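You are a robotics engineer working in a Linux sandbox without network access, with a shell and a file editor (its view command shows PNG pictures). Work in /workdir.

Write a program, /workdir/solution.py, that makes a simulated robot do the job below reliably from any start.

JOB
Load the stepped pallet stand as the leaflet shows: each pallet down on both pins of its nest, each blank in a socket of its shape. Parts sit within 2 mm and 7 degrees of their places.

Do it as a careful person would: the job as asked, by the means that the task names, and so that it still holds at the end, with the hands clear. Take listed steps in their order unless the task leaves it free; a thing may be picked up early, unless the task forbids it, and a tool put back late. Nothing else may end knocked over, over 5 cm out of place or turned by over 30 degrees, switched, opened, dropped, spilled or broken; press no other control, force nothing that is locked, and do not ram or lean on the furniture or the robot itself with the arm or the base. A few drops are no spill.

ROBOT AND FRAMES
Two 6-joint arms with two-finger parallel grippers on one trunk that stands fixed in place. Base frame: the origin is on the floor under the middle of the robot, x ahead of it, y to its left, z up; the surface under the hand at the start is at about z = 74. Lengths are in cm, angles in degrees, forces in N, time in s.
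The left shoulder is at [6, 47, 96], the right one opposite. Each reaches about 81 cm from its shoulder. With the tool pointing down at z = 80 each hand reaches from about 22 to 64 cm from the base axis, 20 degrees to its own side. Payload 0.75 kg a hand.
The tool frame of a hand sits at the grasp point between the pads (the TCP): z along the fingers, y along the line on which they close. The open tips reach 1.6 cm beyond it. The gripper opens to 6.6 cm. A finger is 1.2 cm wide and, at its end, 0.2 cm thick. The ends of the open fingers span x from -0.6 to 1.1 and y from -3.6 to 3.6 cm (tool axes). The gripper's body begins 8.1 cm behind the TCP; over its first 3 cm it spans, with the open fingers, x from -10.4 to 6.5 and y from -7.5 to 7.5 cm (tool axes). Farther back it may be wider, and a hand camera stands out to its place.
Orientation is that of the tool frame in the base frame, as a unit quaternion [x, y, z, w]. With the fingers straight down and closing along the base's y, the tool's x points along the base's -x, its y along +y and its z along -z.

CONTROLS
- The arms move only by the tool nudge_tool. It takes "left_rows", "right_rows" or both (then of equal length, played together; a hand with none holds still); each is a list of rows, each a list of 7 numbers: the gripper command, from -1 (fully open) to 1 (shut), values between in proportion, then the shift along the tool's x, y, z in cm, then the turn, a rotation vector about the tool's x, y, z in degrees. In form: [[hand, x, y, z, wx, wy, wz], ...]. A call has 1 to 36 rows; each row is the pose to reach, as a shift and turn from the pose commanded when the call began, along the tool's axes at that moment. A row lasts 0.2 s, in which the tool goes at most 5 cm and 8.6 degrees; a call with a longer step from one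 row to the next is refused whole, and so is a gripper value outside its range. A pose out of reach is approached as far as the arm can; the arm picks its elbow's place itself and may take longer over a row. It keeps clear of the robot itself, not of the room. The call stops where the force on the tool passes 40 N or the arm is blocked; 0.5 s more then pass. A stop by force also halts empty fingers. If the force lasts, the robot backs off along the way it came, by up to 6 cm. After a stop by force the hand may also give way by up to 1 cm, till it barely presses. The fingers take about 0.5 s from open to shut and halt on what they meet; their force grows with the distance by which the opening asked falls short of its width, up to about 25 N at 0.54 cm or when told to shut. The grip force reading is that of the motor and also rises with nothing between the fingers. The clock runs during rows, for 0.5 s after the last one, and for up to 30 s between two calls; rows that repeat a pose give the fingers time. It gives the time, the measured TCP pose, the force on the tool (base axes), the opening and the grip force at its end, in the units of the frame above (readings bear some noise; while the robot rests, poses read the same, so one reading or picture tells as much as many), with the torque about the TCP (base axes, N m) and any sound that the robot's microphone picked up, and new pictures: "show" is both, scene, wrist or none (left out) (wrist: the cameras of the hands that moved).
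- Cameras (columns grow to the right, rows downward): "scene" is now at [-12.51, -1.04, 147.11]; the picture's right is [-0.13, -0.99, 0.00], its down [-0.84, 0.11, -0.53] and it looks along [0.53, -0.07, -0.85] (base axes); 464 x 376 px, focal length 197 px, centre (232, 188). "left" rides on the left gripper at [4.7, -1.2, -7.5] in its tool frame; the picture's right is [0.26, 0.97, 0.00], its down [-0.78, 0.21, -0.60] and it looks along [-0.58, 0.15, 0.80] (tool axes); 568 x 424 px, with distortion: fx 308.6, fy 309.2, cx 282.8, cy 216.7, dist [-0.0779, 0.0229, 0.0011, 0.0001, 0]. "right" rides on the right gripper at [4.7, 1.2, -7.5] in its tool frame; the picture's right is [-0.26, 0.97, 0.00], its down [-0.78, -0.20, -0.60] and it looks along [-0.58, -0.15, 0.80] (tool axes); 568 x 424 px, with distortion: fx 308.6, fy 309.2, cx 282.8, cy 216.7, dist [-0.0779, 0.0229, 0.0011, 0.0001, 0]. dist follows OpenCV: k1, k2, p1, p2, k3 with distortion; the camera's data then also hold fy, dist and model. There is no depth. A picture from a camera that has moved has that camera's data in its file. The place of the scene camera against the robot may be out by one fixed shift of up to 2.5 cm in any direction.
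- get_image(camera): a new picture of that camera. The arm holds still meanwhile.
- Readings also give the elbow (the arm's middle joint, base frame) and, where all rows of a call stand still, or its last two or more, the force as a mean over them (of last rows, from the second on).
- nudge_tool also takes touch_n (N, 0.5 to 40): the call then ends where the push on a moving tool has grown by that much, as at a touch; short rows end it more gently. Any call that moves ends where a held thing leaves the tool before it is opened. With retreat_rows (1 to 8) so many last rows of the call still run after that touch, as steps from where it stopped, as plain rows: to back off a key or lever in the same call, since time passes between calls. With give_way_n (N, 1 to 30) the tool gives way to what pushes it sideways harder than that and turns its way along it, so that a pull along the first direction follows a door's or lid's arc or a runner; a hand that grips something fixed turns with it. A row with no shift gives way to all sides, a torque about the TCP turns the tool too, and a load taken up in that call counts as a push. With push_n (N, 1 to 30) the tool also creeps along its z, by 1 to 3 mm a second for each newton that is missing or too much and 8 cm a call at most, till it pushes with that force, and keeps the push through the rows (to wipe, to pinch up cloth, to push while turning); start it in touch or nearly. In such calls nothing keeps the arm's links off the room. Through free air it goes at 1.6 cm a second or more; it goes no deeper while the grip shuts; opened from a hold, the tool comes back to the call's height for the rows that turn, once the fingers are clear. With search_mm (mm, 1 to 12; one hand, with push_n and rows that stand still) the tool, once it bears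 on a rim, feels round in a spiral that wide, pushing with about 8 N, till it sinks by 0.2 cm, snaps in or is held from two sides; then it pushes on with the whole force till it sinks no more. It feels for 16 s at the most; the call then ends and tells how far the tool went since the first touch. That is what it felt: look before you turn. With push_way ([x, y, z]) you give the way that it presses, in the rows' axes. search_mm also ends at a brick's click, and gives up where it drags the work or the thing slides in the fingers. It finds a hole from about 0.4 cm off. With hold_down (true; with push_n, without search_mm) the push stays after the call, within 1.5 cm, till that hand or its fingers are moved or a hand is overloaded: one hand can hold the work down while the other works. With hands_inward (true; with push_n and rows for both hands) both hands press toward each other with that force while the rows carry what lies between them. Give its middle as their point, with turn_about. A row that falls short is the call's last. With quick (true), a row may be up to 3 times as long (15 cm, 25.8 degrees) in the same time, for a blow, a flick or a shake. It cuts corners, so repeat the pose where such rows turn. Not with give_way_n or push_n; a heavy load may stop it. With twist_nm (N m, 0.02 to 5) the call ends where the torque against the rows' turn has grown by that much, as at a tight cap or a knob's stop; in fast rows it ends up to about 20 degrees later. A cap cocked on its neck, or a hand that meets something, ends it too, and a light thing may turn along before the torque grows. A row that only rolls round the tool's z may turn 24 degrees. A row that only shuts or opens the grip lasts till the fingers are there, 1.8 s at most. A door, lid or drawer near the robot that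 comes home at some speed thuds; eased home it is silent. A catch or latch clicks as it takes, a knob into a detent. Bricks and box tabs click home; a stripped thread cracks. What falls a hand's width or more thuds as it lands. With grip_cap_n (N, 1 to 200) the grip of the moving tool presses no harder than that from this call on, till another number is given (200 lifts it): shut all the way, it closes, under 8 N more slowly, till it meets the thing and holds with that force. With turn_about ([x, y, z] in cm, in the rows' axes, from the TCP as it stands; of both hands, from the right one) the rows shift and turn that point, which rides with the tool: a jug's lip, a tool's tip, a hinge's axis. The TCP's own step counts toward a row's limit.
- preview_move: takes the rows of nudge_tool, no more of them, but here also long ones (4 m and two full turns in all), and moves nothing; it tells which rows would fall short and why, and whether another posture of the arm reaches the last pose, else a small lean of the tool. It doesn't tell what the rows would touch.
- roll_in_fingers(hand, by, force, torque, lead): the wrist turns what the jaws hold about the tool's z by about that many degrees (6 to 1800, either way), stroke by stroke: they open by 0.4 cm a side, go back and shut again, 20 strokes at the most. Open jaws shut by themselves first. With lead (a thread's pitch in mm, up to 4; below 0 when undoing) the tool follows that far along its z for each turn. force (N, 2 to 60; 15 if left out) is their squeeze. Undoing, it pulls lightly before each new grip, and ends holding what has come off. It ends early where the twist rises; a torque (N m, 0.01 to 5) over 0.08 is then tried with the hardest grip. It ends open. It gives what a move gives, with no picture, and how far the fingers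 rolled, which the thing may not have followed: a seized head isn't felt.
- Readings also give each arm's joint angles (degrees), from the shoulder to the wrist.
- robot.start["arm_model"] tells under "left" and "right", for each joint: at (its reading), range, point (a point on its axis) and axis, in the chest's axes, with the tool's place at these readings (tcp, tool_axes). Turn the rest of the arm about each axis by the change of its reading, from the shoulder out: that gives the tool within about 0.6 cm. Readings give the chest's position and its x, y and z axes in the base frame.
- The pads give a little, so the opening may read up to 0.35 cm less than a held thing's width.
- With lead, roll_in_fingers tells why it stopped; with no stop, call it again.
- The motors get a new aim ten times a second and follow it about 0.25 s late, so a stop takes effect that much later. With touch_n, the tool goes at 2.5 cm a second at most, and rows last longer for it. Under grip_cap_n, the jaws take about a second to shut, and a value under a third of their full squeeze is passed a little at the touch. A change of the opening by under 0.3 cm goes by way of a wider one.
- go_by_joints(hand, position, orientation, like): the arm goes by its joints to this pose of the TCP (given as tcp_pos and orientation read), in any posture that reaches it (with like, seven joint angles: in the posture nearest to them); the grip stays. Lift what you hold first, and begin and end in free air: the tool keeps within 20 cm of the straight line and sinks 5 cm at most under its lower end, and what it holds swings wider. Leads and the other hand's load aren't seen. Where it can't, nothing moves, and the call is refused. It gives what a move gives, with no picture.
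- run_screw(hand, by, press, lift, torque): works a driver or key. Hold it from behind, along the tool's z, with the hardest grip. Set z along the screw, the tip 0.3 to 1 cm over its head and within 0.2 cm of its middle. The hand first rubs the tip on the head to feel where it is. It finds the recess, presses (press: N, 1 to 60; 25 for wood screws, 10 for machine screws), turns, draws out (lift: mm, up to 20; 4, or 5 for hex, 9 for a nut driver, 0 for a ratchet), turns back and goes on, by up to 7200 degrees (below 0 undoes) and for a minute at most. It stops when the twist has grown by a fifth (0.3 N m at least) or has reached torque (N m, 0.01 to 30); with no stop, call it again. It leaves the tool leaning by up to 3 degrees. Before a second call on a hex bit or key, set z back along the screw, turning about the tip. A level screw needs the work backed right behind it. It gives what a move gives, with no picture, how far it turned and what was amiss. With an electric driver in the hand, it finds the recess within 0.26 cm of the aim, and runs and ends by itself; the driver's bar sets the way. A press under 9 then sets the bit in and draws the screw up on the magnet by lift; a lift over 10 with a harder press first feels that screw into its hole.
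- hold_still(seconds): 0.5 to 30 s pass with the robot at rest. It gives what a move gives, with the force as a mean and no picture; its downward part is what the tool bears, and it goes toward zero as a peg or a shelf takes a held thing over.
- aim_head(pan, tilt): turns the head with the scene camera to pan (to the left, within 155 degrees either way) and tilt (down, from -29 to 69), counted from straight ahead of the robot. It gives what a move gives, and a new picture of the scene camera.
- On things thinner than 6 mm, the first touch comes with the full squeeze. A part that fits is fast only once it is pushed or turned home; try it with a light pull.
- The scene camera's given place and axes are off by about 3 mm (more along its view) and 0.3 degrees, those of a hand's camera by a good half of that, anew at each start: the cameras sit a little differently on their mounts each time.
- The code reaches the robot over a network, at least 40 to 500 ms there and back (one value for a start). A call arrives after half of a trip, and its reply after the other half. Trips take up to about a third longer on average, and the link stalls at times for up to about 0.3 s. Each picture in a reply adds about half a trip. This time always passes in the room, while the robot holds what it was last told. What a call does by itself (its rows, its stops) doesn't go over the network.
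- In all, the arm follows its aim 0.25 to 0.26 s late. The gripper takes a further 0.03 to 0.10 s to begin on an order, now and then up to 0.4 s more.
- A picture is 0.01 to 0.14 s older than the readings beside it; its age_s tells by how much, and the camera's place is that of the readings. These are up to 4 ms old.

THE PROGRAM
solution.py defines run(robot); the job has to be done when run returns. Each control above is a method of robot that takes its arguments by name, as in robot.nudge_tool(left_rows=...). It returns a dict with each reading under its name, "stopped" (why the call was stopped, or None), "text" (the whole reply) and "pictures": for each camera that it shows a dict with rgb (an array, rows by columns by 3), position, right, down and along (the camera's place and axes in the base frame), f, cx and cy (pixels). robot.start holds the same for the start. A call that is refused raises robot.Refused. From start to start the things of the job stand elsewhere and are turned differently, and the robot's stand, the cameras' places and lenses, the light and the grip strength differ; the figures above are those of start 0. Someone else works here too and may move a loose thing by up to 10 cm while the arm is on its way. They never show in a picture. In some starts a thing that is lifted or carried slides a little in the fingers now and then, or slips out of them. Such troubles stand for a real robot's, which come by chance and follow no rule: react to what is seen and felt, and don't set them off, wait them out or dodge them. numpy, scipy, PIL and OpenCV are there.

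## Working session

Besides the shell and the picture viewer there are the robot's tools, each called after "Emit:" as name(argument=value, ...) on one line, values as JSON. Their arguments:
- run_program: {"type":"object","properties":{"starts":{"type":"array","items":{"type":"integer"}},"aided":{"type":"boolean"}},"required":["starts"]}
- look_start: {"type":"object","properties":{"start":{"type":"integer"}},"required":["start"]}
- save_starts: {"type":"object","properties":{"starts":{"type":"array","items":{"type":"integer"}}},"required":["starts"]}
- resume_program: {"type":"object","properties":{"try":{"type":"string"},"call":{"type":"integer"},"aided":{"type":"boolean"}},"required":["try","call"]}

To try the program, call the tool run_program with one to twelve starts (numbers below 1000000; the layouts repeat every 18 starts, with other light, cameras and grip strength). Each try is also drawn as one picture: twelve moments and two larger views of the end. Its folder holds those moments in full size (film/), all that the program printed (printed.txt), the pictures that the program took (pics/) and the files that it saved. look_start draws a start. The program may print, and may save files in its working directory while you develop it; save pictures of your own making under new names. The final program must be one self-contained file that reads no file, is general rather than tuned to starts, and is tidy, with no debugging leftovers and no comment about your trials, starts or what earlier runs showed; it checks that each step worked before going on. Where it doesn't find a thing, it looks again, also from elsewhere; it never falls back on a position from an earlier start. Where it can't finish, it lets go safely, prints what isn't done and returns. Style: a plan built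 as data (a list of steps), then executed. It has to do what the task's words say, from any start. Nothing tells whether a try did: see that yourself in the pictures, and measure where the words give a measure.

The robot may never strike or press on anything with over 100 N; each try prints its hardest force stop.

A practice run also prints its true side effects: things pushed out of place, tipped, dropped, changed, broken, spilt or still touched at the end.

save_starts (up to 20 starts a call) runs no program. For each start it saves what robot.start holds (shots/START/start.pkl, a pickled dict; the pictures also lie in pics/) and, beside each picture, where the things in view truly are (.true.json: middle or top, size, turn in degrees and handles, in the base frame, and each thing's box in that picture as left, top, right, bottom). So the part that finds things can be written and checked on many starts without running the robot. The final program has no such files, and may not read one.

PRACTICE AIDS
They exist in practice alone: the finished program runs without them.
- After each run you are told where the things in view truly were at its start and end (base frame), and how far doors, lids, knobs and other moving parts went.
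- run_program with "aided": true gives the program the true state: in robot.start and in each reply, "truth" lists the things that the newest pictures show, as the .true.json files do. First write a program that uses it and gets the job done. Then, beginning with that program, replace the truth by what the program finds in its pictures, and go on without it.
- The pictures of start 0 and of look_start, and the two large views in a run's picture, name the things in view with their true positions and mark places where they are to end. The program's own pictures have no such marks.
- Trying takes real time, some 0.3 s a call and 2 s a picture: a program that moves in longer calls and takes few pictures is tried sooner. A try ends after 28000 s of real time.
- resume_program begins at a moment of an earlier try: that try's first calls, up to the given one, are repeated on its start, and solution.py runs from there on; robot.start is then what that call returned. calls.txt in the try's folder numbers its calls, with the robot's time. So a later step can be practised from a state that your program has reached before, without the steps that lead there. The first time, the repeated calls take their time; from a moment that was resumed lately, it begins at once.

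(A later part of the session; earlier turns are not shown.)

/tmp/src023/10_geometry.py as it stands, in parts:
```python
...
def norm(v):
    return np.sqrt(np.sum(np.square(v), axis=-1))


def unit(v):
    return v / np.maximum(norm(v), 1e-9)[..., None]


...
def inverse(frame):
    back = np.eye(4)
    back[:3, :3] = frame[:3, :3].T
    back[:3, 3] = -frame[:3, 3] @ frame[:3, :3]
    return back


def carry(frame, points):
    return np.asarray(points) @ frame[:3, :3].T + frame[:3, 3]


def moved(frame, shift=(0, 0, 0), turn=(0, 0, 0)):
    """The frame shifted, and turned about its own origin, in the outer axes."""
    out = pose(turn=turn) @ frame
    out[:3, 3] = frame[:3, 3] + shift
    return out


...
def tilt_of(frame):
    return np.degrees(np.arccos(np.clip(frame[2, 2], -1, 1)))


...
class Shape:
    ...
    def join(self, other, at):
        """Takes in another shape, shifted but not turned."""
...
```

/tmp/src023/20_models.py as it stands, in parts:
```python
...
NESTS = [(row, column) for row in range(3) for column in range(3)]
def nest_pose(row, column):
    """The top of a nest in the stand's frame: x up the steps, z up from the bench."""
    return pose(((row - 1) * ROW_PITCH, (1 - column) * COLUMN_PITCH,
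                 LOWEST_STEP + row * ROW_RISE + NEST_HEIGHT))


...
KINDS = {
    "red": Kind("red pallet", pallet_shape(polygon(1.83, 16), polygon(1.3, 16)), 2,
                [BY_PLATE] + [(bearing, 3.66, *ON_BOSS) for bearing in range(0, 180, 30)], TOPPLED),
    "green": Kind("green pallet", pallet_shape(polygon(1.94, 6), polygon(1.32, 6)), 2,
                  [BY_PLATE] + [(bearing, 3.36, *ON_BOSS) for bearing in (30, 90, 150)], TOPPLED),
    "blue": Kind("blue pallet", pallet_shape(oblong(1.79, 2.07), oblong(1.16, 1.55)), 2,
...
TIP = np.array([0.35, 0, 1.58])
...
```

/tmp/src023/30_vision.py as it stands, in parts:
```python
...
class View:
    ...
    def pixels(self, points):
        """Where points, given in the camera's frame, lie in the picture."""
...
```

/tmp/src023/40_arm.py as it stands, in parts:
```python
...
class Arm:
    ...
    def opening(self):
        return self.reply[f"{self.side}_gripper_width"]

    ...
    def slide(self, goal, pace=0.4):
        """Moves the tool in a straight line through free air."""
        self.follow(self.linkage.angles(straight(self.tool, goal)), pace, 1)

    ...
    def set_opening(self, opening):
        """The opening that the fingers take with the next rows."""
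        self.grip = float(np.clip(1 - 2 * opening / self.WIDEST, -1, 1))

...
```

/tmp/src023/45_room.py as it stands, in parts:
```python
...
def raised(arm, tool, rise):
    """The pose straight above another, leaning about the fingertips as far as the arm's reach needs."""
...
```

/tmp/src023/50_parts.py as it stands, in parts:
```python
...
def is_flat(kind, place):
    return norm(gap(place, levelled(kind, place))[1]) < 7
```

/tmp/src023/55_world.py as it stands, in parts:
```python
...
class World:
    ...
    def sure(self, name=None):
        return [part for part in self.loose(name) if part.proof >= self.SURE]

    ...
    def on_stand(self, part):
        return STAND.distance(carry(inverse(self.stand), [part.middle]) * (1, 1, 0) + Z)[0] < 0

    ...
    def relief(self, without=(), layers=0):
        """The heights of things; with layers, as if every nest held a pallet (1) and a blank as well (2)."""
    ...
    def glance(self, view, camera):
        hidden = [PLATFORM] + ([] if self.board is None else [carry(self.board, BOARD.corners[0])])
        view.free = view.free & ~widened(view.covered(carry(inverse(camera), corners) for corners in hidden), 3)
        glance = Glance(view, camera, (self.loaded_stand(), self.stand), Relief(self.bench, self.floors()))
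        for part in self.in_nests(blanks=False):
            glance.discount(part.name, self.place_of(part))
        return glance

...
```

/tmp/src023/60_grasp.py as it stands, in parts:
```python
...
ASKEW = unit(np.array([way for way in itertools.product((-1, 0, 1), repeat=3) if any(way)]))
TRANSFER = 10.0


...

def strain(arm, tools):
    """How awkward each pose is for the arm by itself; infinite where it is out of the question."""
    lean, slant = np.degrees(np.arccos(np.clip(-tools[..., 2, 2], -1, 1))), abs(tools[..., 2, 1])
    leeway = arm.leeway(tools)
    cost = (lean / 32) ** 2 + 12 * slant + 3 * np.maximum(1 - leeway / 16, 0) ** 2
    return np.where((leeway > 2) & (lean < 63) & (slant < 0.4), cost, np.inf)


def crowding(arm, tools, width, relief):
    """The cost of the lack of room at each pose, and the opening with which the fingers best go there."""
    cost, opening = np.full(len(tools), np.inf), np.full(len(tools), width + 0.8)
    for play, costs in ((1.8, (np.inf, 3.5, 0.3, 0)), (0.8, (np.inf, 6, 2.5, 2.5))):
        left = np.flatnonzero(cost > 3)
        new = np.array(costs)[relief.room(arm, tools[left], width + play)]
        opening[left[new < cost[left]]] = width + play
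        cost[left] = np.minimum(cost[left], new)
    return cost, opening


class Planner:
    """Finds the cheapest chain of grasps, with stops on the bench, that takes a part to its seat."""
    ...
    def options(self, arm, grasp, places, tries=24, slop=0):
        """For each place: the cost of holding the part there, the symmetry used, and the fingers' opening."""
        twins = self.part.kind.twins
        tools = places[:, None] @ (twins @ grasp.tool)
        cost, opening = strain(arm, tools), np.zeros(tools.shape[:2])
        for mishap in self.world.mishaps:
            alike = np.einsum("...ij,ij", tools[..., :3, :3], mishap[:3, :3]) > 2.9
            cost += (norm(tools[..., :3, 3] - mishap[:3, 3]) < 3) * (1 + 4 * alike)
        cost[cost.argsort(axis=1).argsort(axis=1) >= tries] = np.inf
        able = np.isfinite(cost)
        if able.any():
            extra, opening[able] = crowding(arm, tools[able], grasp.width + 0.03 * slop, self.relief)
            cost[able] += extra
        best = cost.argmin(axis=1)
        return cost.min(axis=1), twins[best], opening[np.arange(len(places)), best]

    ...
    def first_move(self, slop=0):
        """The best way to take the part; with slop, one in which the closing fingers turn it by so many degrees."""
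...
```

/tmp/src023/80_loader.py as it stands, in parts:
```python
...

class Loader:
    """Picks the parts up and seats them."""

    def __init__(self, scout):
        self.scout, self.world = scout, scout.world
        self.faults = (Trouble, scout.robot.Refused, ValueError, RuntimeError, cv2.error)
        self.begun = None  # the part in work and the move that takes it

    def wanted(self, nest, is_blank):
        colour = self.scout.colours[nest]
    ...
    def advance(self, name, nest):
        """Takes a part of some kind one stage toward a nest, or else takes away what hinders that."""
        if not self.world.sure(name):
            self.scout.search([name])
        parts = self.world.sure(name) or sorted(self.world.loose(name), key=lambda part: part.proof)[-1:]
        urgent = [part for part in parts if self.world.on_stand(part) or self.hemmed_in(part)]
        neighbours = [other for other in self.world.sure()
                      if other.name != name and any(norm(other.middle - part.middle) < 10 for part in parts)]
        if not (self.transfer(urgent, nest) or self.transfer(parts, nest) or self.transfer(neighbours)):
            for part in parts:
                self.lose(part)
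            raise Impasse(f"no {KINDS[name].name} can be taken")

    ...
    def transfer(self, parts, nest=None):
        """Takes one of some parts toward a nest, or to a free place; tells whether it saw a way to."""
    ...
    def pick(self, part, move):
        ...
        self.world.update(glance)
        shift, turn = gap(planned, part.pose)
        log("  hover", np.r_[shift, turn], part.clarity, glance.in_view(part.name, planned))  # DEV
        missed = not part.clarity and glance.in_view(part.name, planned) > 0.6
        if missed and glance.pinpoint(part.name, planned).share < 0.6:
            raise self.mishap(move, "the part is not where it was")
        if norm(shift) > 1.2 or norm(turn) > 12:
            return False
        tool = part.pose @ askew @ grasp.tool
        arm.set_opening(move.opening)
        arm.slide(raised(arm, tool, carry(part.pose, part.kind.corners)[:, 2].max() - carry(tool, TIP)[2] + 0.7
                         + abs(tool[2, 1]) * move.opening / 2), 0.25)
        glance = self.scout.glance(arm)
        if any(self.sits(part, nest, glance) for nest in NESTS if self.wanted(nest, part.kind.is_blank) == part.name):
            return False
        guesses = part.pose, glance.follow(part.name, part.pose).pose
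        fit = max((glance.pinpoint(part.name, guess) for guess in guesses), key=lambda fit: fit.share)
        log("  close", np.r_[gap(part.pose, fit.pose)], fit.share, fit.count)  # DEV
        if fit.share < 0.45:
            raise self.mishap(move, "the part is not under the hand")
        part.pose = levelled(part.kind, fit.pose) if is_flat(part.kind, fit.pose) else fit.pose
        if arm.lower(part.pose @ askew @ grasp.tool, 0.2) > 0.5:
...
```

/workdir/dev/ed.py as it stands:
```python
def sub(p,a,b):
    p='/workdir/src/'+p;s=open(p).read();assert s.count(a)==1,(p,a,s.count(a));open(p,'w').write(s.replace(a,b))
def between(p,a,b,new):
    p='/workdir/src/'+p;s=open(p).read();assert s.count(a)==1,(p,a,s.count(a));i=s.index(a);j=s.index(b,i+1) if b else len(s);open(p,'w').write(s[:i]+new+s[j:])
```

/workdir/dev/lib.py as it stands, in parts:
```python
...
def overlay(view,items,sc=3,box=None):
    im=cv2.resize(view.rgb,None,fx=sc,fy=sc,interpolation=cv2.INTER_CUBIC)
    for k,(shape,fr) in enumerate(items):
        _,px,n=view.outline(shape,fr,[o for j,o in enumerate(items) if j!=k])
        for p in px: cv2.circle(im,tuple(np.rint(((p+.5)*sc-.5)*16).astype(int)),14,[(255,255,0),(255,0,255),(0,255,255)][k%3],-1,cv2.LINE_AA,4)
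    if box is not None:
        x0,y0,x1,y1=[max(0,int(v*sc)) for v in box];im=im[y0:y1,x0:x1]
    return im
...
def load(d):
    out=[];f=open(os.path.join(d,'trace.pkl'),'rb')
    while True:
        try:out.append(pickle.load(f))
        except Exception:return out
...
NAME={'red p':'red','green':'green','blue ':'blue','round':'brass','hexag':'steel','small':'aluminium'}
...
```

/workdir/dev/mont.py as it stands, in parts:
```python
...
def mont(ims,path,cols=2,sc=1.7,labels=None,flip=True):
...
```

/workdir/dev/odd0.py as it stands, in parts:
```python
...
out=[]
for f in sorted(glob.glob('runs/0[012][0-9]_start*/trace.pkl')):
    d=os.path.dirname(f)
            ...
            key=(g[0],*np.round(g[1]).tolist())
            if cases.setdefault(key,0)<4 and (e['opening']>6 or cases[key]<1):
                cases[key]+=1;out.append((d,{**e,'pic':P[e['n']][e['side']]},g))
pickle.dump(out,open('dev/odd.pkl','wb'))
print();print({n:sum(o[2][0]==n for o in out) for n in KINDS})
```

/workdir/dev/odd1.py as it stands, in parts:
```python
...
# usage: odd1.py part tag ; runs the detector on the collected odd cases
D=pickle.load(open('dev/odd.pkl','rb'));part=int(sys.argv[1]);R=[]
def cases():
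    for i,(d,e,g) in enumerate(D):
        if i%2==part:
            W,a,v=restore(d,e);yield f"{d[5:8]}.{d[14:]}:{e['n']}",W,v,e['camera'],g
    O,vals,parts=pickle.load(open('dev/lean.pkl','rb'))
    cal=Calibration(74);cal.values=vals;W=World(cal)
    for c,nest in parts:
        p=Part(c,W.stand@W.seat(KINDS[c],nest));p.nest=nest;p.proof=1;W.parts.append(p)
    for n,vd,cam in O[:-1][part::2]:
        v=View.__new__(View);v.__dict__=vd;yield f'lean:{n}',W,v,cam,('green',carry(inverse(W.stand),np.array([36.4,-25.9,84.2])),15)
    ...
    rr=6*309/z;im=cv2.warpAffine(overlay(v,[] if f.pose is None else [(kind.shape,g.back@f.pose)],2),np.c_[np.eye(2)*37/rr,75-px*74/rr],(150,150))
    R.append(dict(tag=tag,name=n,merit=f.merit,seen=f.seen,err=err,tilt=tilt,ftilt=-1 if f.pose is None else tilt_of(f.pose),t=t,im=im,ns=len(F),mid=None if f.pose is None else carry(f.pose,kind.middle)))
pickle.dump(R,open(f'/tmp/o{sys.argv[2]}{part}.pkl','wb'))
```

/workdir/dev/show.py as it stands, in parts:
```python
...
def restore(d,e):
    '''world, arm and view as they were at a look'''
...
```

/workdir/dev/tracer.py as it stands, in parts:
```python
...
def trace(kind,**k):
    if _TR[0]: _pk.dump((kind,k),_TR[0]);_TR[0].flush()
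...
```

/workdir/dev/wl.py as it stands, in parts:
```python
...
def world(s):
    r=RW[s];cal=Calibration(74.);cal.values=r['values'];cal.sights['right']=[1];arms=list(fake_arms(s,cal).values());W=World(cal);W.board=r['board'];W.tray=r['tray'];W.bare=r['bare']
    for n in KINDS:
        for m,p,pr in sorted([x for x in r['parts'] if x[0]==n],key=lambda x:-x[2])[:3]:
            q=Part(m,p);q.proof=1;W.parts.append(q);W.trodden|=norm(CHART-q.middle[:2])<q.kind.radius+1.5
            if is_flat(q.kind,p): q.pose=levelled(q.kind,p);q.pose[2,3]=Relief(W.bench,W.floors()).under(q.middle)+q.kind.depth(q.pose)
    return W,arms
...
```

View /tmp/m.png

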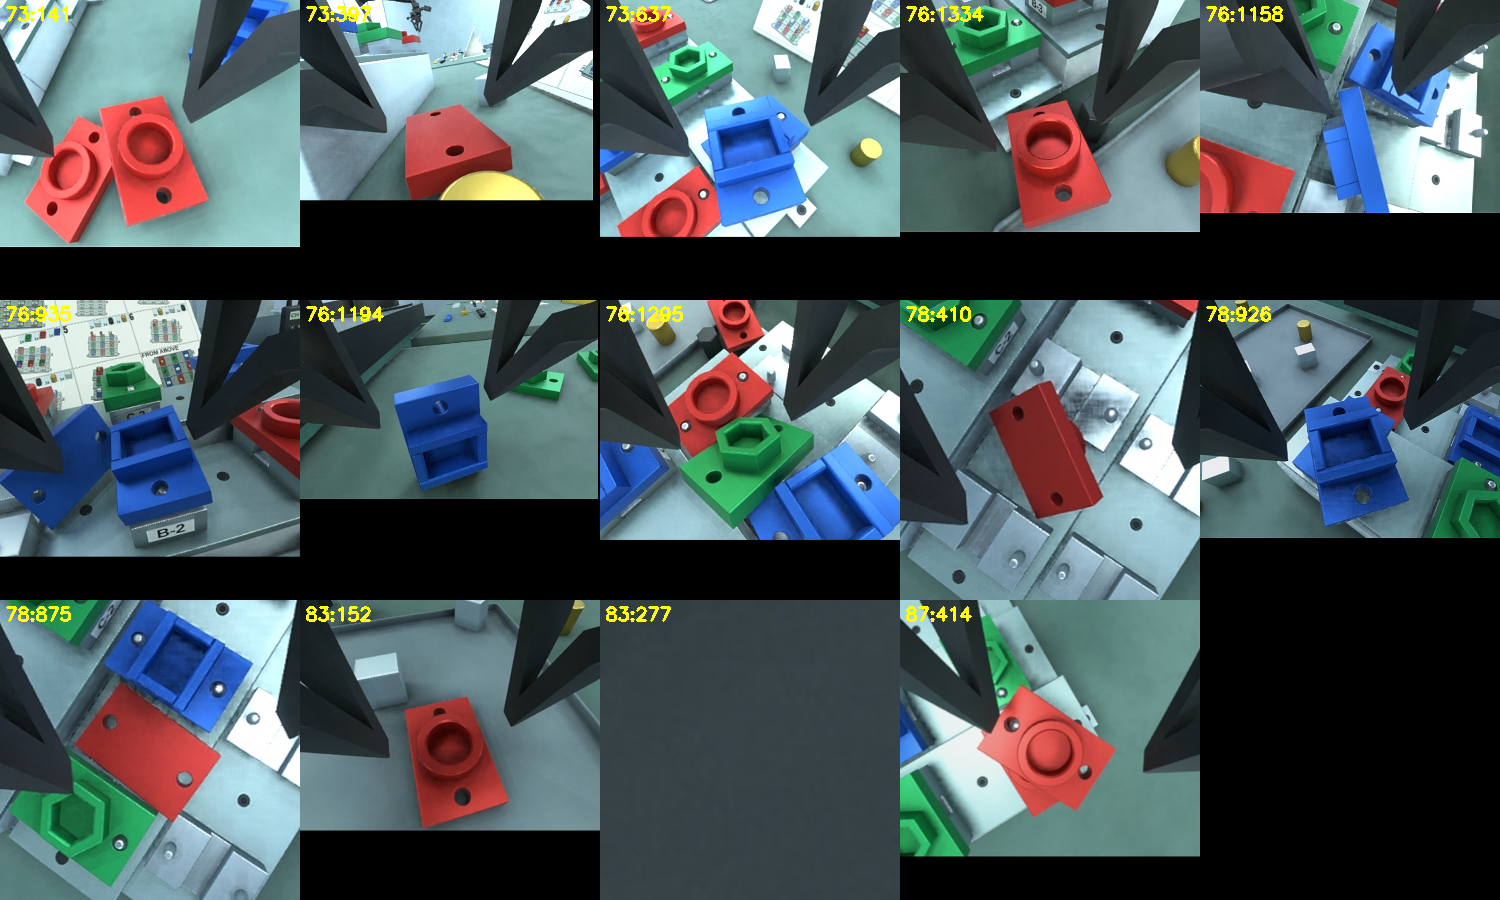

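```bash
cd /workdir && export OMP_NUM_THREADS=1 OPENBLAS_NUM_THREADS=1; cat > dev/st1.py <<'E'
from show import *
# collects worlds in which a part was (rightly) known to lie on the stand or askew
out=[]
for f in sorted(glob.glob('runs/0[12][0-9]_start*/trace.pkl')):
    d=os.path.dirname(f);T=load(d);P={};TR={}
    for k,e in T:
        if k=='call' and e['reply'].get('pictures'): P[e['n']]=e['reply']['pictures'];TR[e['n']]=e['reply'].get('truth')
    cases=[]
    for k,e in T:
        if k!='look' or e['load'] or 'tray' not in e or e['board'] is None: continue
        S=np.array([round((e['stand'][0,3]-2.5)/5)*5+2.5,round(e['stand'][1,3]/5)*5,74.])
        for i,(n,p,nest,pr) in enumerate(e['parts']):
            kind=KINDS[n];m=carry(inverse(e['stand'])@p,kind.middle)
            if nest or pr<.3 or (is_flat(kind,p) and not(abs(m[0])<15 and abs(m[1])<18)): continue
            if norm(np.array([nest_pose(*q)[:3,3]+(2.9 if kind.is_blank else 1.2)*Z for q in NESTS])-m).min()<.7: continue
            t=[t for t in TR.get(e['n']) or [] if NAME.get(t['name'][:5])==n and norm(np.array(t['centre'])-S-m)<.6]
            if not t: continue
            c=next((c for c in cases if c['name']==n and norm(c['m']-m)<1.2),None)
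            if c is None: c=dict(d=d,name=n,m=m,tilt=t[0].get('tilt'),first=e['n'],e={**e,'pic':P[e['n']][e['side']]},i=i);cases.append(c)
            c['last']=e['n']
    out+=cases
pickle.dump(out,open('dev/strays.pkl','wb'));print(len(out),{n:sum(o['name']==n for o in out) for n in KINDS})
E
timeout 500 python3 dev/st1.py; cat > dev/st2.py <<'E'
from show import *
import time
D=pickle.load(open('dev/strays.pkl','rb'));R={}
only=pickle.load(open('/tmp/hard.pkl','rb')) if len(sys.argv)>3 else range(len(D))
for j in list(only)[int(sys.argv[1])::2]:
    c=D[j];W,a,v=restore(c['d'],c['e']);part=W.parts[c['i']]
    W.parts=[p for p in W.parts if p is part or p.nest or not W.on_stand(p)]
    pl=Planner(W,W.arms,part,W.relief([part]));pl.onward=lambda:np.array([g.cost for _,g in pl.ways]);t=time.time()
    for slop in(0,8,16,24):
        mv=pl.first_move(slop)
        if mv.cost<np.inf: break
    tool=mv.goal@mv.grasp.tool
    R[j]=(mv.cost,slop,mv.grasp.width,abs(tool[2,1]),180-tilt_of(tool),time.time()-t)
pickle.dump(R,open(f'/tmp/g{sys.argv[2]}{sys.argv[1]}.pkl','wb'))
E
cat > dev/st3.py <<'E'
from lib import *
D=pickle.load(open('dev/strays.pkl','rb'));RR=[{**pickle.load(open(f'/tmp/g{t}0.pkl','rb')),**pickle.load(open(f'/tmp/g{t}1.pkl','rb'))} for t in sys.argv[1:]]
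hard=[j for j in sorted(RR[0]) if RR[0][j][1]>0];pickle.dump(hard,open('/tmp/hard.pkl','wb'))
for j in hard:
    c=D[j];print(j,c['d'][5:8],c['d'][14:],c['name'][:3],c['m'].round(1),c['tilt'],c['first'],c['last'],*['| %.0f s%d w%.1f sl%.2f l%.0f'%R[j][:5] if R[j][0]<np.inf else '| NONE' for R in RR])
E
(timeout 400 python3 dev/st2.py 0 a & timeout 400 python3 dev/st2.py 1 a; wait); python3 dev/st3.py a | sed 's/  */ /g'
```

```text
97 {'red': 17, 'green': 17, 'blue': 12, 'brass': 22, 'steel': 12, 'aluminium': 17}
22 017 29 red [-1.6 -4.2 6.8] 147 214 216 | 8 s24 w4.6 sl0.38 l23
24 017 29 gre [-4.4 17.7 1.3] 180 483 989 | NONE
34 017 33 alu [14.6 0.4 1.5] 90 783 785 | NONE
35 017 34 bra [-14.2 -5.5 1.2] 90 419 421 | 11 s8 w3.4 sl0.09 l9
49 018 17 alu [10. -4.8 8.9] 90 601 738 | 4 s16 w3.0 sl0.00 l0
82 024 76 blu [2.1 5.2 7.7] 130 204 1158 | NONE
88 024 78 red [-0.8 3.7 6.8] 144 141 467 | NONE
89 024 78 red [-1.1 5.1 6.1] 180 714 1012 | NONE
```

```bash
cd /workdir && export OMP_NUM_THREADS=1 OPENBLAS_NUM_THREADS=1; sed -i 's/(slant < 0.4)/(slant < 0.75)/' src/60_grasp.py; (timeout 400 python3 dev/st2.py 0 b 1 & timeout 400 python3 dev/st2.py 1 b 1; wait); python3 dev/st3.py a b | sed 's/  */ /g'; cat > dev/st4.py <<'E'
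from show import *
D=pickle.load(open('dev/strays.pkl','rb'));ims=[];js=[int(x) for x in sys.argv[1].split(',')]
for j in js:
    c=D[j];W,a,v=restore(c['d'],c['e']);p=W.parts[c['i']];q=carry(inverse(c['e']['camera']),p.middle);px=v.pixels(q);r=9*309/q[2]
    ims.append(cv2.warpAffine(overlay(v,[(p.kind.shape,inverse(c['e']['camera'])@p.pose)],2),np.c_[np.eye(2)*75/r,150-px*150/r],(300,300)))
mont(ims,'/tmp/m.png',5,1,js)
E
python3 dev/st4.py 24,34,82,88,89
```

```text
22 017 29 red [-1.6 -4.2 6.8] 147 214 216 | 8 s24 w4.6 sl0.38 l23 | 12 s8 w4.6 sl0.49 l30
24 017 29 gre [-4.4 17.7 1.3] 180 483 989 | NONE | NONE
34 017 33 alu [14.6 0.4 1.5] 90 783 785 | NONE | NONE
35 017 34 bra [-14.2 -5.5 1.2] 90 419 421 | 11 s8 w3.4 sl0.09 l9 | 11 s8 w3.4 sl0.09 l9
49 018 17 alu [10. -4.8 8.9] 90 601 738 | 4 s16 w3.0 sl0.00 l0 | 4 s16 w3.0 sl0.00 l0
82 024 76 blu [2.1 5.2 7.7] 130 204 1158 | NONE | 14 s0 w4.6 sl0.71 l59
88 024 78 red [-0.8 3.7 6.8] 144 141 467 | NONE | 16 s16 w1.2 sl0.74 l48
89 024 78 red [-1.1 5.1 6.1] 180 714 1012 | NONE | NONE
```

View /tmp/m.png

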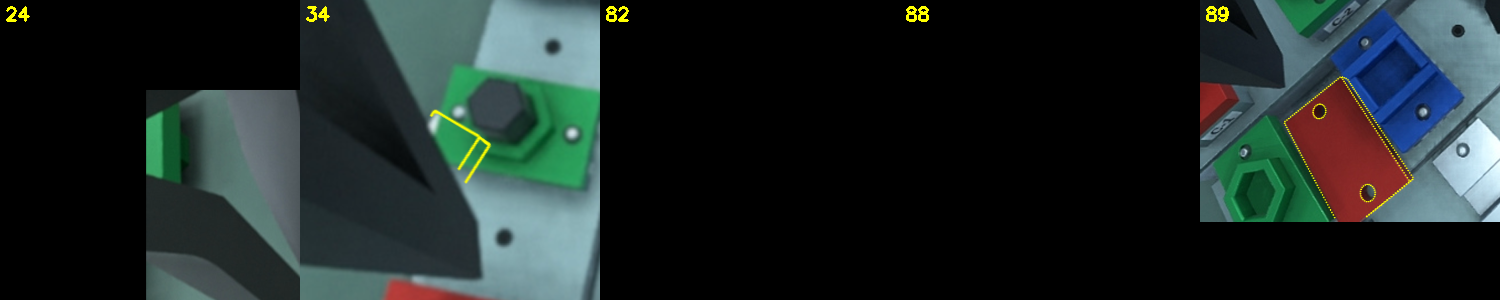

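```bash
cd /workdir && export OMP_NUM_THREADS=1 OPENBLAS_NUM_THREADS=1; grep -n "strain(\|crowding(" src/*.py; cd dev && python3 - <<'E'
from ed import *
sub('60_grasp.py','def strain(arm, tools):','def strain(arm, tools, steepest):')
sub('60_grasp.py','(slant < 0.75), cost, np.inf)\n','''(slant < steepest), cost, np.inf)


def way_out(tools):
    """The steepest way up that is square to the line on which the fingers close."""
    return unit(Z - tools[..., 2:3, 1] * tools[..., :3, 1])
''')
between('60_grasp.py','    cost, opening = np.full(len(tools), np.inf)','        opening[left[new <','''    cost, opening = np.full(len(tools), np.inf), np.full(len(tools), width + 0.8)
    lead_ins = tools.copy()
    lead_ins[:, :3, 3] += 2 * way_out(tools)
    for play, costs in ((1.8, (np.inf, 3.5, 0.3, 0)), (0.8, (np.inf, 6, 2.5, 2.5))):
        left = np.flatnonzero(cost > 3)
        room, steep = relief.room(arm, tools[left], width + play), abs(tools[left, 2, 1]) > SLANT
        room[steep] = np.minimum(room[steep], relief.room(arm, lead_ins[left[steep]], width + play))
        new = np.array(costs)[room]
''')
sub('60_grasp.py','strain(arm, tools), np.zeros','strain(arm, tools, SLANT + 0.015 * slop), np.zeros')
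sub('60_grasp.py','TRANSFER = 10.0\n','''TRANSFER = 10.0  # the cost of taking a part up and putting it down once
SLANT = 0.4  # the sine of the closing line's slope up to which the fingers can come straight down
''')
between('80_loader.py','        tool = part.pose @ askew @ grasp.tool\n','        glance = self.scout.glance(arm)\n        if any(self.sits','''        arm.set_opening(move.opening)
        arm.slide(lead_in(move, part.pose @ askew @ grasp.tool, carry(part.pose, part.kind.corners)), 0.25)
''')
sub('80_loader.py','''class Loader:
''','''def lead_in(move, tool, corners):
    """The pose, just clear of a part's corners, from which the open fingers go straight to their grasp."""
    slant, corners = abs(tool[2, 1]), corners - carry(tool, TIP)
    if slant > SLANT:
        return moved(tool, way_out(tool) * ((corners @ way_out(tool)).max() + 0.7))
    return raised(move.arm, tool, corners[:, 2].max() + 0.7 + slant * move.opening / 2)


class Loader:
''')
between('80_loader.py','        neighbours = [other for other','            for part in parts:\n                self.lose','''        others = [other for other in self.world.sure() if other.name != name]
        strays = [other for other in others if self.world.on_stand(other)]
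        neighbours = [other for other in others if any(norm(other.middle - part.middle) < 10 for part in parts)]
        errands = (urgent, nest), (strays, None), (parts, nest), (neighbours, None)
        if not any(self.transfer(*errand) for errand in errands):
''')
E
cd ..; (timeout 400 python3 dev/st2.py 0 b 1 & timeout 400 python3 dev/st2.py 1 b 1; wait); python3 dev/st3.py a b | sed 's/  */ /g'
```

```text
src/60_grasp.py:41:def strain(arm, tools):
src/60_grasp.py:49:def crowding(arm, tools, width, relief):
src/60_grasp.py:73:        cost, opening = strain(arm, tools), np.zeros(tools.shape[:2])
src/60_grasp.py:80:            extra, opening[able] = crowding(arm, tools[able], grasp.width + 0.03 * slop, self.relief)
22 017 29 red [-1.6 -4.2 6.8] 147 214 216 | 8 s24 w4.6 sl0.38 l23 | 12 s8 w4.6 sl0.49 l30
24 017 29 gre [-4.4 17.7 1.3] 180 483 989 | NONE | NONE
34 017 33 alu [14.6 0.4 1.5] 90 783 785 | NONE | NONE
35 017 34 bra [-14.2 -5.5 1.2] 90 419 421 | 11 s8 w3.4 sl0.09 l9 | 11 s8 w3.4 sl0.09 l9
49 018 17 alu [10. -4.8 8.9] 90 601 738 | 4 s16 w3.0 sl0.00 l0 | 4 s16 w3.0 sl0.00 l0
82 024 76 blu [2.1 5.2 7.7] 130 204 1158 | NONE | 10 s24 w4.6 sl0.65 l44
88 024 78 red [-0.8 3.7 6.8] 144 141 467 | NONE | 13 s24 w4.6 sl0.51 l32
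89 024 78 red [-1.1 5.1 6.1] 180 714 1012 | NONE | NONE
```

```bash
cd /workdir && export OMP_NUM_THREADS=1 OPENBLAS_NUM_THREADS=1; cp dev/odd.pkl dev/odd_old.pkl; sed -e "s#runs/0\[012\]\[0-9\]_start#runs/024_start#; s/<4 and (e/<14 and (e/; s#dev/odd.pkl#dev/odd24.pkl#" dev/odd0.py > dev/odd0b.py; python3 dev/odd0b.py; sed -i "s#open('dev/odd.pkl','rb')#open(os.environ.get('ODD','dev/odd.pkl'),'rb')#; s#for n,vd,cam in O\[:-1\]\[part::2\]:#for n,vd,cam in O[:-1][part::2]*('ODD' not in os.environ):#; s#R.append(dict(tag=tag,#R.append(dict(m=m,tag=tag,#" dev/odd1.py; export ODD=dev/odd24.pkl; (timeout 480 python3 dev/odd1.py 0 d & timeout 480 python3 dev/odd1.py 1 d; wait); cat > dev/odd5.py <<'E'
from lib import *
for tag in sys.argv[1].split(','):
    R=sum((pickle.load(open(f'/tmp/o{tag}{k}.pkl','rb')) for k in(0,1)),[]);G={}
    for r in R: G.setdefault((r['tag'].split(':')[0],r['name'],*np.round(r['m']).astype(int).tolist(),r['tilt']),[]).append(r)
    for k,Q in sorted(G.items()): print(tag,*k,' '.join(('-' if not r['ns'] else '%.2f'%r['merit']+('!' if r['err']>.7 else '')+('h' if r['seen']<.7 else '')) for r in Q))
E
python3 dev/odd5.py d
```

```text
{'red': 80, 'green': 16, 'blue': 65, 'brass': 14, 'steel': 14, 'aluminium': 0}
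d 024.73 blue 0 9 10 0 1.59 1.45 1.43
d 024.73 blue 6 -11 13 0 0.20 0.86 1.05 0.31! 0.27 0.86 0.38!h
d 024.73 red 8 27 2 22 1.24 1.10 1.04 1.04 1.01
d 024.74 red 0 4 7 18 1.29 1.40 1.30
d 024.76 blue 0 -1 9 12 1.32 1.51 1.11 1.31 1.36
d 024.76 blue 0 0 9 14 0.55 0.73 1.16 0.97 1.11 1.20 0.80
d 024.76 blue 2 5 8 130 0.16!
d 024.76 blue 2 6 8 104 1.22 1.14! 1.32 0.99! 0.95! 0.33!
d 024.76 green 0 -6 8 39 1.33 1.32 1.31
d 024.76 green 0 -6 8 40 1.36 1.38 1.32
d 024.76 green 9 5 12 0 1.38 1.35 1.39
d 024.76 red -9 -19 2 11 1.20 1.35! 1.43 1.22 1.43 1.46 1.39 1.38 1.44
d 024.76 red 17 -5 2 111 1.26! 1.48 0.80!
d 024.78 blue 10 -9 13 0 0.79 0.27!h 0.86 1.21 0.47! 0.99 0.25!h 0.96 0.96 0.00!h
d 024.78 red -1 4 7 144 0.47! 1.45 1.51 1.41 1.52 0.44! - 1.49
d 024.78 red -1 5 6 180 1.45 1.67 1.70 0.96 1.69 1.70 1.66 1.66 1.16 1.68
d 024.78 steel 6 -17 1 90 1.71 1.78 1.59 1.69 0.76! 1.71 1.69 1.75
d 024.80 blue 8 -5 13 0 1.34 1.30 1.32h 1.27 1.20
d 024.80 red -4 -6 8 26 1.42 1.48
d 024.80 red -1 -4 7 145 1.45 1.59
d 024.83 brass -1 -17 2 0 1.56 1.56 1.65 1.57 0.53! 1.65 1.37 0.35! 1.86
d 024.87 green 1 5 8 40 1.27 1.39
d 024.87 red 8 11 13 0 0.88 0.71 0.30! 0.66 0.99 0.77 0.86
d 024.87 red 9 -6 10 90 1.23 1.32
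```

```bash
cd /workdir; ls; wc -l src/*; cat final.sh build.sh; cat src/50_parts.py
```

```text
__pycache__
build.sh
dev
final.sh
pics
runs
shots
solution.py
src
start0
t1.py
t2.py
t3.py
    15 src/00_head.py
   185 src/10_geometry.py
   197 src/20_models.py
   183 src/30_vision.py
    97 src/35_find.py
   298 src/40_arm.py
   149 src/45_room.py
   260 src/50_parts.py
   219 src/55_world.py
   152 src/60_grasp.py
   194 src/70_scout.py
   295 src/80_loader.py
    43 src/90_run.py
  2287 total
#!/bin/sh
# clean build
cd /workdir; (cat src/00_head.py; for f in src/[1-9]*.py; do echo; echo; grep -v '# DEV$' $f; done) > solution.py; python3 dev/lint.py solution.py
awk 'length>120{print FILENAME": "FNR": "length}' solution.py; wc -l solution.py
#!/bin/sh
# usage: build.sh [extra files]  -> development build
cd /workdir; (cat src/00_head.py dev/tracer.py; for f in src/[1-9]*.py "$@"; do echo; echo; cat $f; done) > solution.py; python3 dev/lint.py solution.py
# ------------------------------------------------------------------ finding the parts

Find = namedtuple("Find", "pose merit seen")
GREYS = ("steel", "aluminium")
SOCKET_PLAY = (0.06, 0.06, 0.06, 1, 1, 1)
CHART_CELL = 0.5
CHART = np.stack(np.meshgrid(np.arange(14, 92, CHART_CELL), np.arange(-118, 90, CHART_CELL), indexing="ij"), axis=-1)


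def merit_of(find):
    return find.merit


def attitudes(kind, tilts, step):
    """Turns of a part about the upright, from each of some tilts, without those that look alike."""
    chosen = []
    for tilt, yaw in itertools.product(tilts, np.arange(0, 360, step)):
        frame = pose(turn=yaw * Z) @ tilt
        alike = np.einsum("aij,bij->ab", frame @ kind.twins, np.reshape(chosen, (-1, 4, 4)))
        if alike.max(initial=0) < 2 + 2 * np.cos(np.radians(0.7 * step)) and not (
                kind.is_round and yaw and abs(frame[2, 2]) > 0.99):
            chosen.append(frame)
    return chosen


ANY_TILT = [pose(turn=tilt * X) @ pose(turn=spin * Z) for tilt in range(0, 181, 30)
            for spin in np.linspace(0, 180, 1 + round(5 * np.sin(np.radians(tilt))), endpoint=False)]
ATTITUDES = {name: [attitudes(kind, kind.rests[:1], 12), attitudes(kind, kind.rests[1:], 15),
                    attitudes(kind, ANY_TILT, 30)] for name, kind in KINDS.items()}
PERCHES = attitudes(KINDS["blue"], [pose(turn=tilt) for tilt in [(0, 0, 0), *at_height(polygon(22, 6), 0)]], 12)
TURNED_OVER = pose(PLATE * Z, 180 * X)


def lodgings(kind):
    """How a blank may lean on two rims of its socket, counted from its seat."""
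    frames, bottom = [], -BLANK_HEIGHT / 2 * Z
    for way, tilt in itertools.product((X, Y, -X, -Y), range(15, 66, 5)):
        half, angle = (kind.corners @ way).max() + 0.04, np.radians(2 * tilt)
        low_edge = bottom + half * np.cos(angle) * way + max(SOCKET_DEPTH - 0.08 - half * np.sin(angle), -0.05) * Z
        frames.append(pose(low_edge, tilt * np.cross(Z, way)) @ pose(-bottom - half * way))
    return np.array(frames)


def edge_marks(pixels, normals):
    """Edge points as vectors that are close where both their places and their bearings are."""
    doubled = np.square(normals @ (1, 1j))
    return np.c_[pixels, 5 * doubled.real, 5 * doubled.imag]


class Glance:
    """One picture, searched for parts.

    stand is the shape of the stand with its load, and its pose; support is what a part may lie on.
    """

    def __init__(self, view, camera, stand, support):
        self.view, self.camera, self.support = view, camera, support
        self.back = inverse(camera)
        shape, frame = stand[0], self.back @ stand[1]
        self.others = [(shape, frame)]
        self.stand_edges = KDTree(edge_marks(*view.outline(shape, frame)[1:]))
        self.open = view.free & ~widened(view.covered(carry(frame, corners) for corners in shape.corners), 3)
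        self.masks = colour_masks(view)
        self.painted = np.any([self.masks[colour] for colour in BLANK_FOR], axis=0)
        self.plain = view.free & ~widened(self.painted | self.masks["brass"], 2)
        self.shade = self.shade_of(self.plain & self.open) + self.shade_of(self.plain & ~self.open)

    def shade_of(self, area):
        """How much brighter each pixel of an area is than those of it that lie around."""
        grey = blurred(self.view.rgb.mean(axis=2), 1)
        neutral = np.indices(grey[::4, ::4].shape).sum(axis=0) % 2 * 255
        width = np.clip(int(1.8 * self.view.focal[0] / (self.camera[2, 3] - self.support.bench)), 12, 40)
        usual = cv2.medianBlur(np.where(area[::4, ::4], grey[::4, ::4], neutral).astype(np.uint8), 2 * width + 1)
        return np.where(area, np.log((grey + 4) / (cv2.resize(usual, tuple(self.view.size)) + 4.0)), 0)

    def discount(self, name, place):
        """Leaves a seated pallet out of the search; what is light grey in its place stands out the more."""
        patch = self.patch(name, place)
        self.masks[name] &= ~widened(patch, 4)
        self.shade[patch & self.plain & (self.shade > -0.4)] = 0.45

    def from_above(self, height):
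        """The pixels of the chart's cells at some height over the bench, and which are seen well."""
        cells = np.dstack([CHART, np.full(CHART.shape[:2], self.support.bench + height)])
        seen = carry(self.back, cells)
        pixels = self.view.pixels(seen).astype(np.float32)
        steep = self.camera[2, 3] - cells[..., 2] > 0.5 * norm(seen)
        return pixels, steep & (norm(seen) < 56) & (seen[..., 2] > 4) & self.view.shows(pixels)

    def seeds(self, strayed):
        """Kinds and pixels where the colours hint at a part; on the stand only for kinds that have strayed."""
        pixels, seen = self.from_above(2)
        hints = dict(self.masks, steel=np.clip(-self.shade / 0.7, 0, 1.3), aluminium=np.clip(self.shade / 0.4, 0, 1))
        for name, hint in hints.items():
            hint = hint * (self.open | (name in strayed or name not in GREYS))
            flat = cv2.remap(hint.astype(np.float32), pixels, None, cv2.INTER_LINEAR) * seen
            strength = blurred(flat, 1.7) - blurred(flat, 5) if KINDS[name].is_blank else blurred(flat, 3.5)
            for cell in np.argwhere((strength > 0.25) & (strength >= cv2.dilate(strength, disc(5)))):
                yield name, pixels[tuple(cell)]

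    def patch(self, name, place):
        return self.view.covered(carry(self.back @ place, corners) for corners in KINDS[name].shape.corners)

    def in_view(self, name, place):
        """The share of a part that the picture would show."""
        kind = KINDS[name]
        points = carry(self.back @ place, kind.shape.points[::4])
        seen = (points[:, 2] > 3) & self.view.shows(self.view.pixels(points))
        for shape, frame in self.others:
            seen[seen] = ~shape.hides(carry(inverse(frame), points[seen]), inverse(frame)[:3, 3], -0.15)
        return seen.mean()

    def clarity(self, point):
        """How well the picture shows a place: 1 from half a metre straight above."""
        link = self.camera[:3, 3] - point
        return 50 / norm(link) * np.sqrt(max(unit(link)[2], 0))

    def judge(self, name, fit):
        """Adds to a fit's edges how well the colours fill its outline, and no more than that."""
        kind, place = KINDS[name], self.camera @ fit.pose
        whole = inner = self.patch(name, place)
        if name == "aluminium":
            inner = self.view.covered([carry(fit.pose, kind.corners[np.argsort(kind.corners @ place[2, :3])[4:]])])
        scale = self.view.focal[0] / max(fit.pose[2, 3], 8)
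        before_stand = 2 * self.open[whole].sum() < self.view.free[whole].sum()
        known = self.open if name in GREYS and not before_stand else self.view.free
        inner, ring = inner & known, widened(whole, 2 + 0.5 * scale) & ~widened(whole, 1 + 0.15 * scale) & known
        if inner.sum() < 20 or ring.sum() < 20:
            return Find(place, 0.0, 0.0)
        inside, outside = self.tell_apart(name, inner, ring)
        around = np.argwhere(ring) - np.argwhere(whole).mean(axis=0)
        spill = 2 * max(np.mean(outside & (around @ way > 0)) for way in polygon(1, 8))
        _, pixels, normals = self.view.outline(kind.shape, fit.pose)
        merit = fit.share + inside.mean() - spill - self.stray(pixels, inner, scale)
        if name == "aluminium" and before_stand:  # the treads have its colour, so their edges prove nothing
            borrowed = self.stand_edges.query(edge_marks(pixels, normals))[0] < 1 + 0.17 * scale
            merit -= max(borrowed.sum() / (len(borrowed) + 1) - 0.15, 0)
        if name == "steel":  # it has the colour of shadows, so its edges count for more
            merit += (fit.share - 0.6 + spill) / 2
        self.terms = getattr(self, 'terms', []) + [(merit, fit.share, inside.mean(), spill, fit.share + inside.mean() - spill - merit)]  # DEV
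        return Find(place, merit, self.in_view(name, place))

    def tell_apart(self, name, inner, ring):
        """Which pixels within an outline, and which around it, look like the part."""
        if name not in GREYS:
            glare = (self.shade[inner] > 0.3) & (name == "brass") & (self.masks[name][inner].mean() > 0.15)
            return self.masks[name][inner] | glare, self.masks[name][ring]
        brighter = np.mean(self.shade[inner]) - np.median(self.shade[ring])
        plausible = brighter > 0.15 if name == "aluminium" else self.shade[inner].mean() < -0.05
        inside, outside = self.view.tone[inner], self.view.tone[ring]
        swatches = [np.array([band.mean(axis=0) for band in np.array_split(tones[tones.sum(axis=1).argsort()], 3)])
                    for tones in (inside, outside)]
        own, other = (norm(np.vstack([inside, outside])[:, None] - swatch).min(axis=1) for swatch in swatches)
        return np.split((own + 2 < other) & plausible, [len(inside)])

    def stray(self, outline, inner, scale):
        """How much of the edges inside a part's outline its model does not account for."""
        columns, rows = np.rint(outline).astype(int).T
        drawn = np.zeros(inner.shape, bool)
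        drawn[rows, columns] = True
        strength = sum(np.square(slope[inner]).sum(axis=1) for slope in self.view.slopes)
        strength = np.square(strength / (strength + 25))
        return strength[~widened(drawn, 1.5 + 0.13 * scale)[inner]].sum() / (strength.sum() + 1)

    def resting(self, kind, frame, pixel, level=0, lift=0.0):
        """The pose, turned like frame, in which a part seen at a pixel lies on its support, widened and lifted."""
        ray = self.camera[:3, 3] + np.arange(5, 80, 0.05)[:, None] * (self.view.rays(pixel) @ self.camera[:3, :3].T)
        offset = frame[:3, :3] @ kind.middle
        middle = ray[(ray[:, 2] - offset[2] - kind.depth(frame) < self.support.under(ray, level) + lift).argmax()]
        return moved(frame, middle - offset - frame[:3, 3])

    def refine(self, name, place, flat):
        """Fits a part from a guess: as lying flat on its support, or else as it may."""
        frame = self.back @ place
        first = np.clip(0.45 * self.view.focal[0] / max(frame[2, 3], 5), 4, 10)
        slack = (0.6, 0.6, 0.25, 0.5, 0.5, 15) if flat else (0.6, 0.6, 0.6, 15, 15, 15)
        fit = self.view.fit(KINDS[name].shape, frame, slack, (first, 3, 2), self.others, axes=place[:3, :3])
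        return self.judge(name, fit)

    def follow(self, name, place, span=1.2):
        """Finds a part again near where it was."""
        kind = KINDS[name]
        matches = self.view.search(kind.shape, [self.back @ place], span, self.others)
        if not matches:
            return Find(place, 0.0, 0.0)
        flat, rest = is_flat(kind, place), self.support.under(place[:3, 3]) + kind.depth(place)
        height = rest if flat and abs(rest - place[2, 3]) < 0.8 else place[2, 3]
        spot = on_level(self.view, self.camera, self.view.pixels(matches[0][:3, 3]), height)[0]
        return self.refine(name, moved(levelled(kind, place) if flat else place, spot - place[:3, 3]), flat)

    def lodged(self, kind, seat, others):
        """The best fit of a blank that is stuck at a slant in the mouth of a socket."""
        guesses = self.view.search(kind.shape, self.back @ seat @ lodgings(kind), 0, others)[:6]
        fits = [self.view.match(kind, guess, SOCKET_PLAY, others) for guess in guesses]
        return max(fits, key=lambda fit: fit.share, default=Fit(self.back @ seat, 0.0, 0, None))

    def in_socket(self, name, seat):
        """The best pose for a blank in a socket, unless that is seen to be empty."""
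        kind, frame = KINDS[name], self.back @ seat
        mouth = self.view.pixels(carry(frame, at_height(polygon(0.6, 8), SOCKET_DEPTH - BLANK_HEIGHT / 2)))
        if not self.view.shows(mouth).all() or self.painted[self.view.index(mouth)].mean() > 0.6:
            return Find(seat, 0.0, 0.0)
        fit = max(self.view.match(kind, frame, SOCKET_PLAY, self.others), self.lodged(kind, seat, self.others),
                  key=lambda fit: fit.share)
        return Find(self.camera @ fit.pose, 2.2 * fit.share - 0.1, min(fit.count / 70, 1))

    def pinpoint(self, name, place, others=None):
        """Fits the outline of a part that is close by and about where it is thought to be."""
        slack = (0.4, 0.4, 0.12, 0.3, 0.3, 8) if is_flat(KINDS[name], place) else (0.4, 0.4, 0.4, 6, 6, 6)
        fit = self.view.fit(KINDS[name].contour, self.back @ place, slack, (6, 3, 2), others or self.others,
                            axes=place[:3, :3])
        return fit._replace(pose=self.camera @ fit.pose)

    def identify(self, name, pixel):
        """The best pose for a part near a pixel: upright, else on a side, else leaning, else perched."""
        kind, best = KINDS[name], Find(None, 0.0, 0.0)
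        in_the_open = self.open[self.view.index(pixel)]
        least_seen, least_merit = (0.85, name in GREYS) if in_the_open else (0.5, 0.4)
        for stage, frames in enumerate(ATTITUDES[name]):
            guesses = [self.back @ self.resting(kind, frame, pixel) for frame in frames]
            for match in self.view.search(kind.shape, guesses, 0.5 + 0.4 * kind.radius, self.others)[:2 + 2 * stage]:
                place = self.resting(kind, self.camera @ match, self.view.pixels(carry(match, kind.middle)))
                find = self.refine(name, place, stage < 2)
                find = find._replace(merit=find.merit - (0, 0.08, 0.3)[stage])
                best = max(best, find, key=merit_of)
            hopeless = stage > 0 and (best.seen < least_seen or best.merit < least_merit)
            if best.merit > (1.65, 1.35, 0)[stage] or hopeless:
                break
        if not kind.is_blank and best.merit < 1.45 and (best.seen > 0.85 or not in_the_open):
            return max(best, self.perched(name, pixel, best), key=merit_of)
        return best

    def perched(self, name, pixel, rival):
        """The best pose for a pallet that pins, edges or other pallets hold up over its support."""
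        kind = KINDS[name]
        far, near = (carry(self.resting(kind, np.eye(4), pixel, *support), kind.middle)
                     for support in ((0, 0), (4, PIN_HEIGHT)))
        middles = np.linspace(near, far, 2 + min(int(12 * norm(far - near) / norm(near - self.camera[:3, 3])), 4))
        guesses = [self.back @ pose(middle) @ frame @ pose(-kind.middle) for middle in middles for frame in PERCHES]
        matches = self.view.search(kind.shape, guesses, 0.5 + 0.4 * kind.radius, self.others)[:8]
        finds = [self.refine(name, self.camera @ match, False) for match in matches] + [rival] * bool(rival.seen)
        for count in (5, 3, 2):
            finds = sorted(finds, key=merit_of)[-count:]
            finds += [self.refine(name, find.pose @ TURNED_OVER, False) for find in finds[-1:]]
            finds = [max(find, self.refine(name, find.pose, False), key=merit_of) for find in finds]
        best = max(finds, key=merit_of, default=rival)
        return best._replace(merit=best.merit - 0.2)


def levelled(kind, place):
    """The pose turned about its origin onto the nearest side on which the part lies flat."""
    ups = np.array([rest @ twin for rest in kind.rests for twin in kind.twins])[:, 2, :3]
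    if kind.is_round:
        ups = np.array([Z, -Z, unit(place[2, :3] * (1, 1, 0))])
    up = place[:3, :3] @ ups[(ups @ place[2, :3]).argmax()]
    return moved(place, turn=unit(np.cross(up, Z)) * np.degrees(np.arccos(min(up[2], 1))))


def is_flat(kind, place):
    return norm(gap(place, levelled(kind, place))[1]) < 7
```

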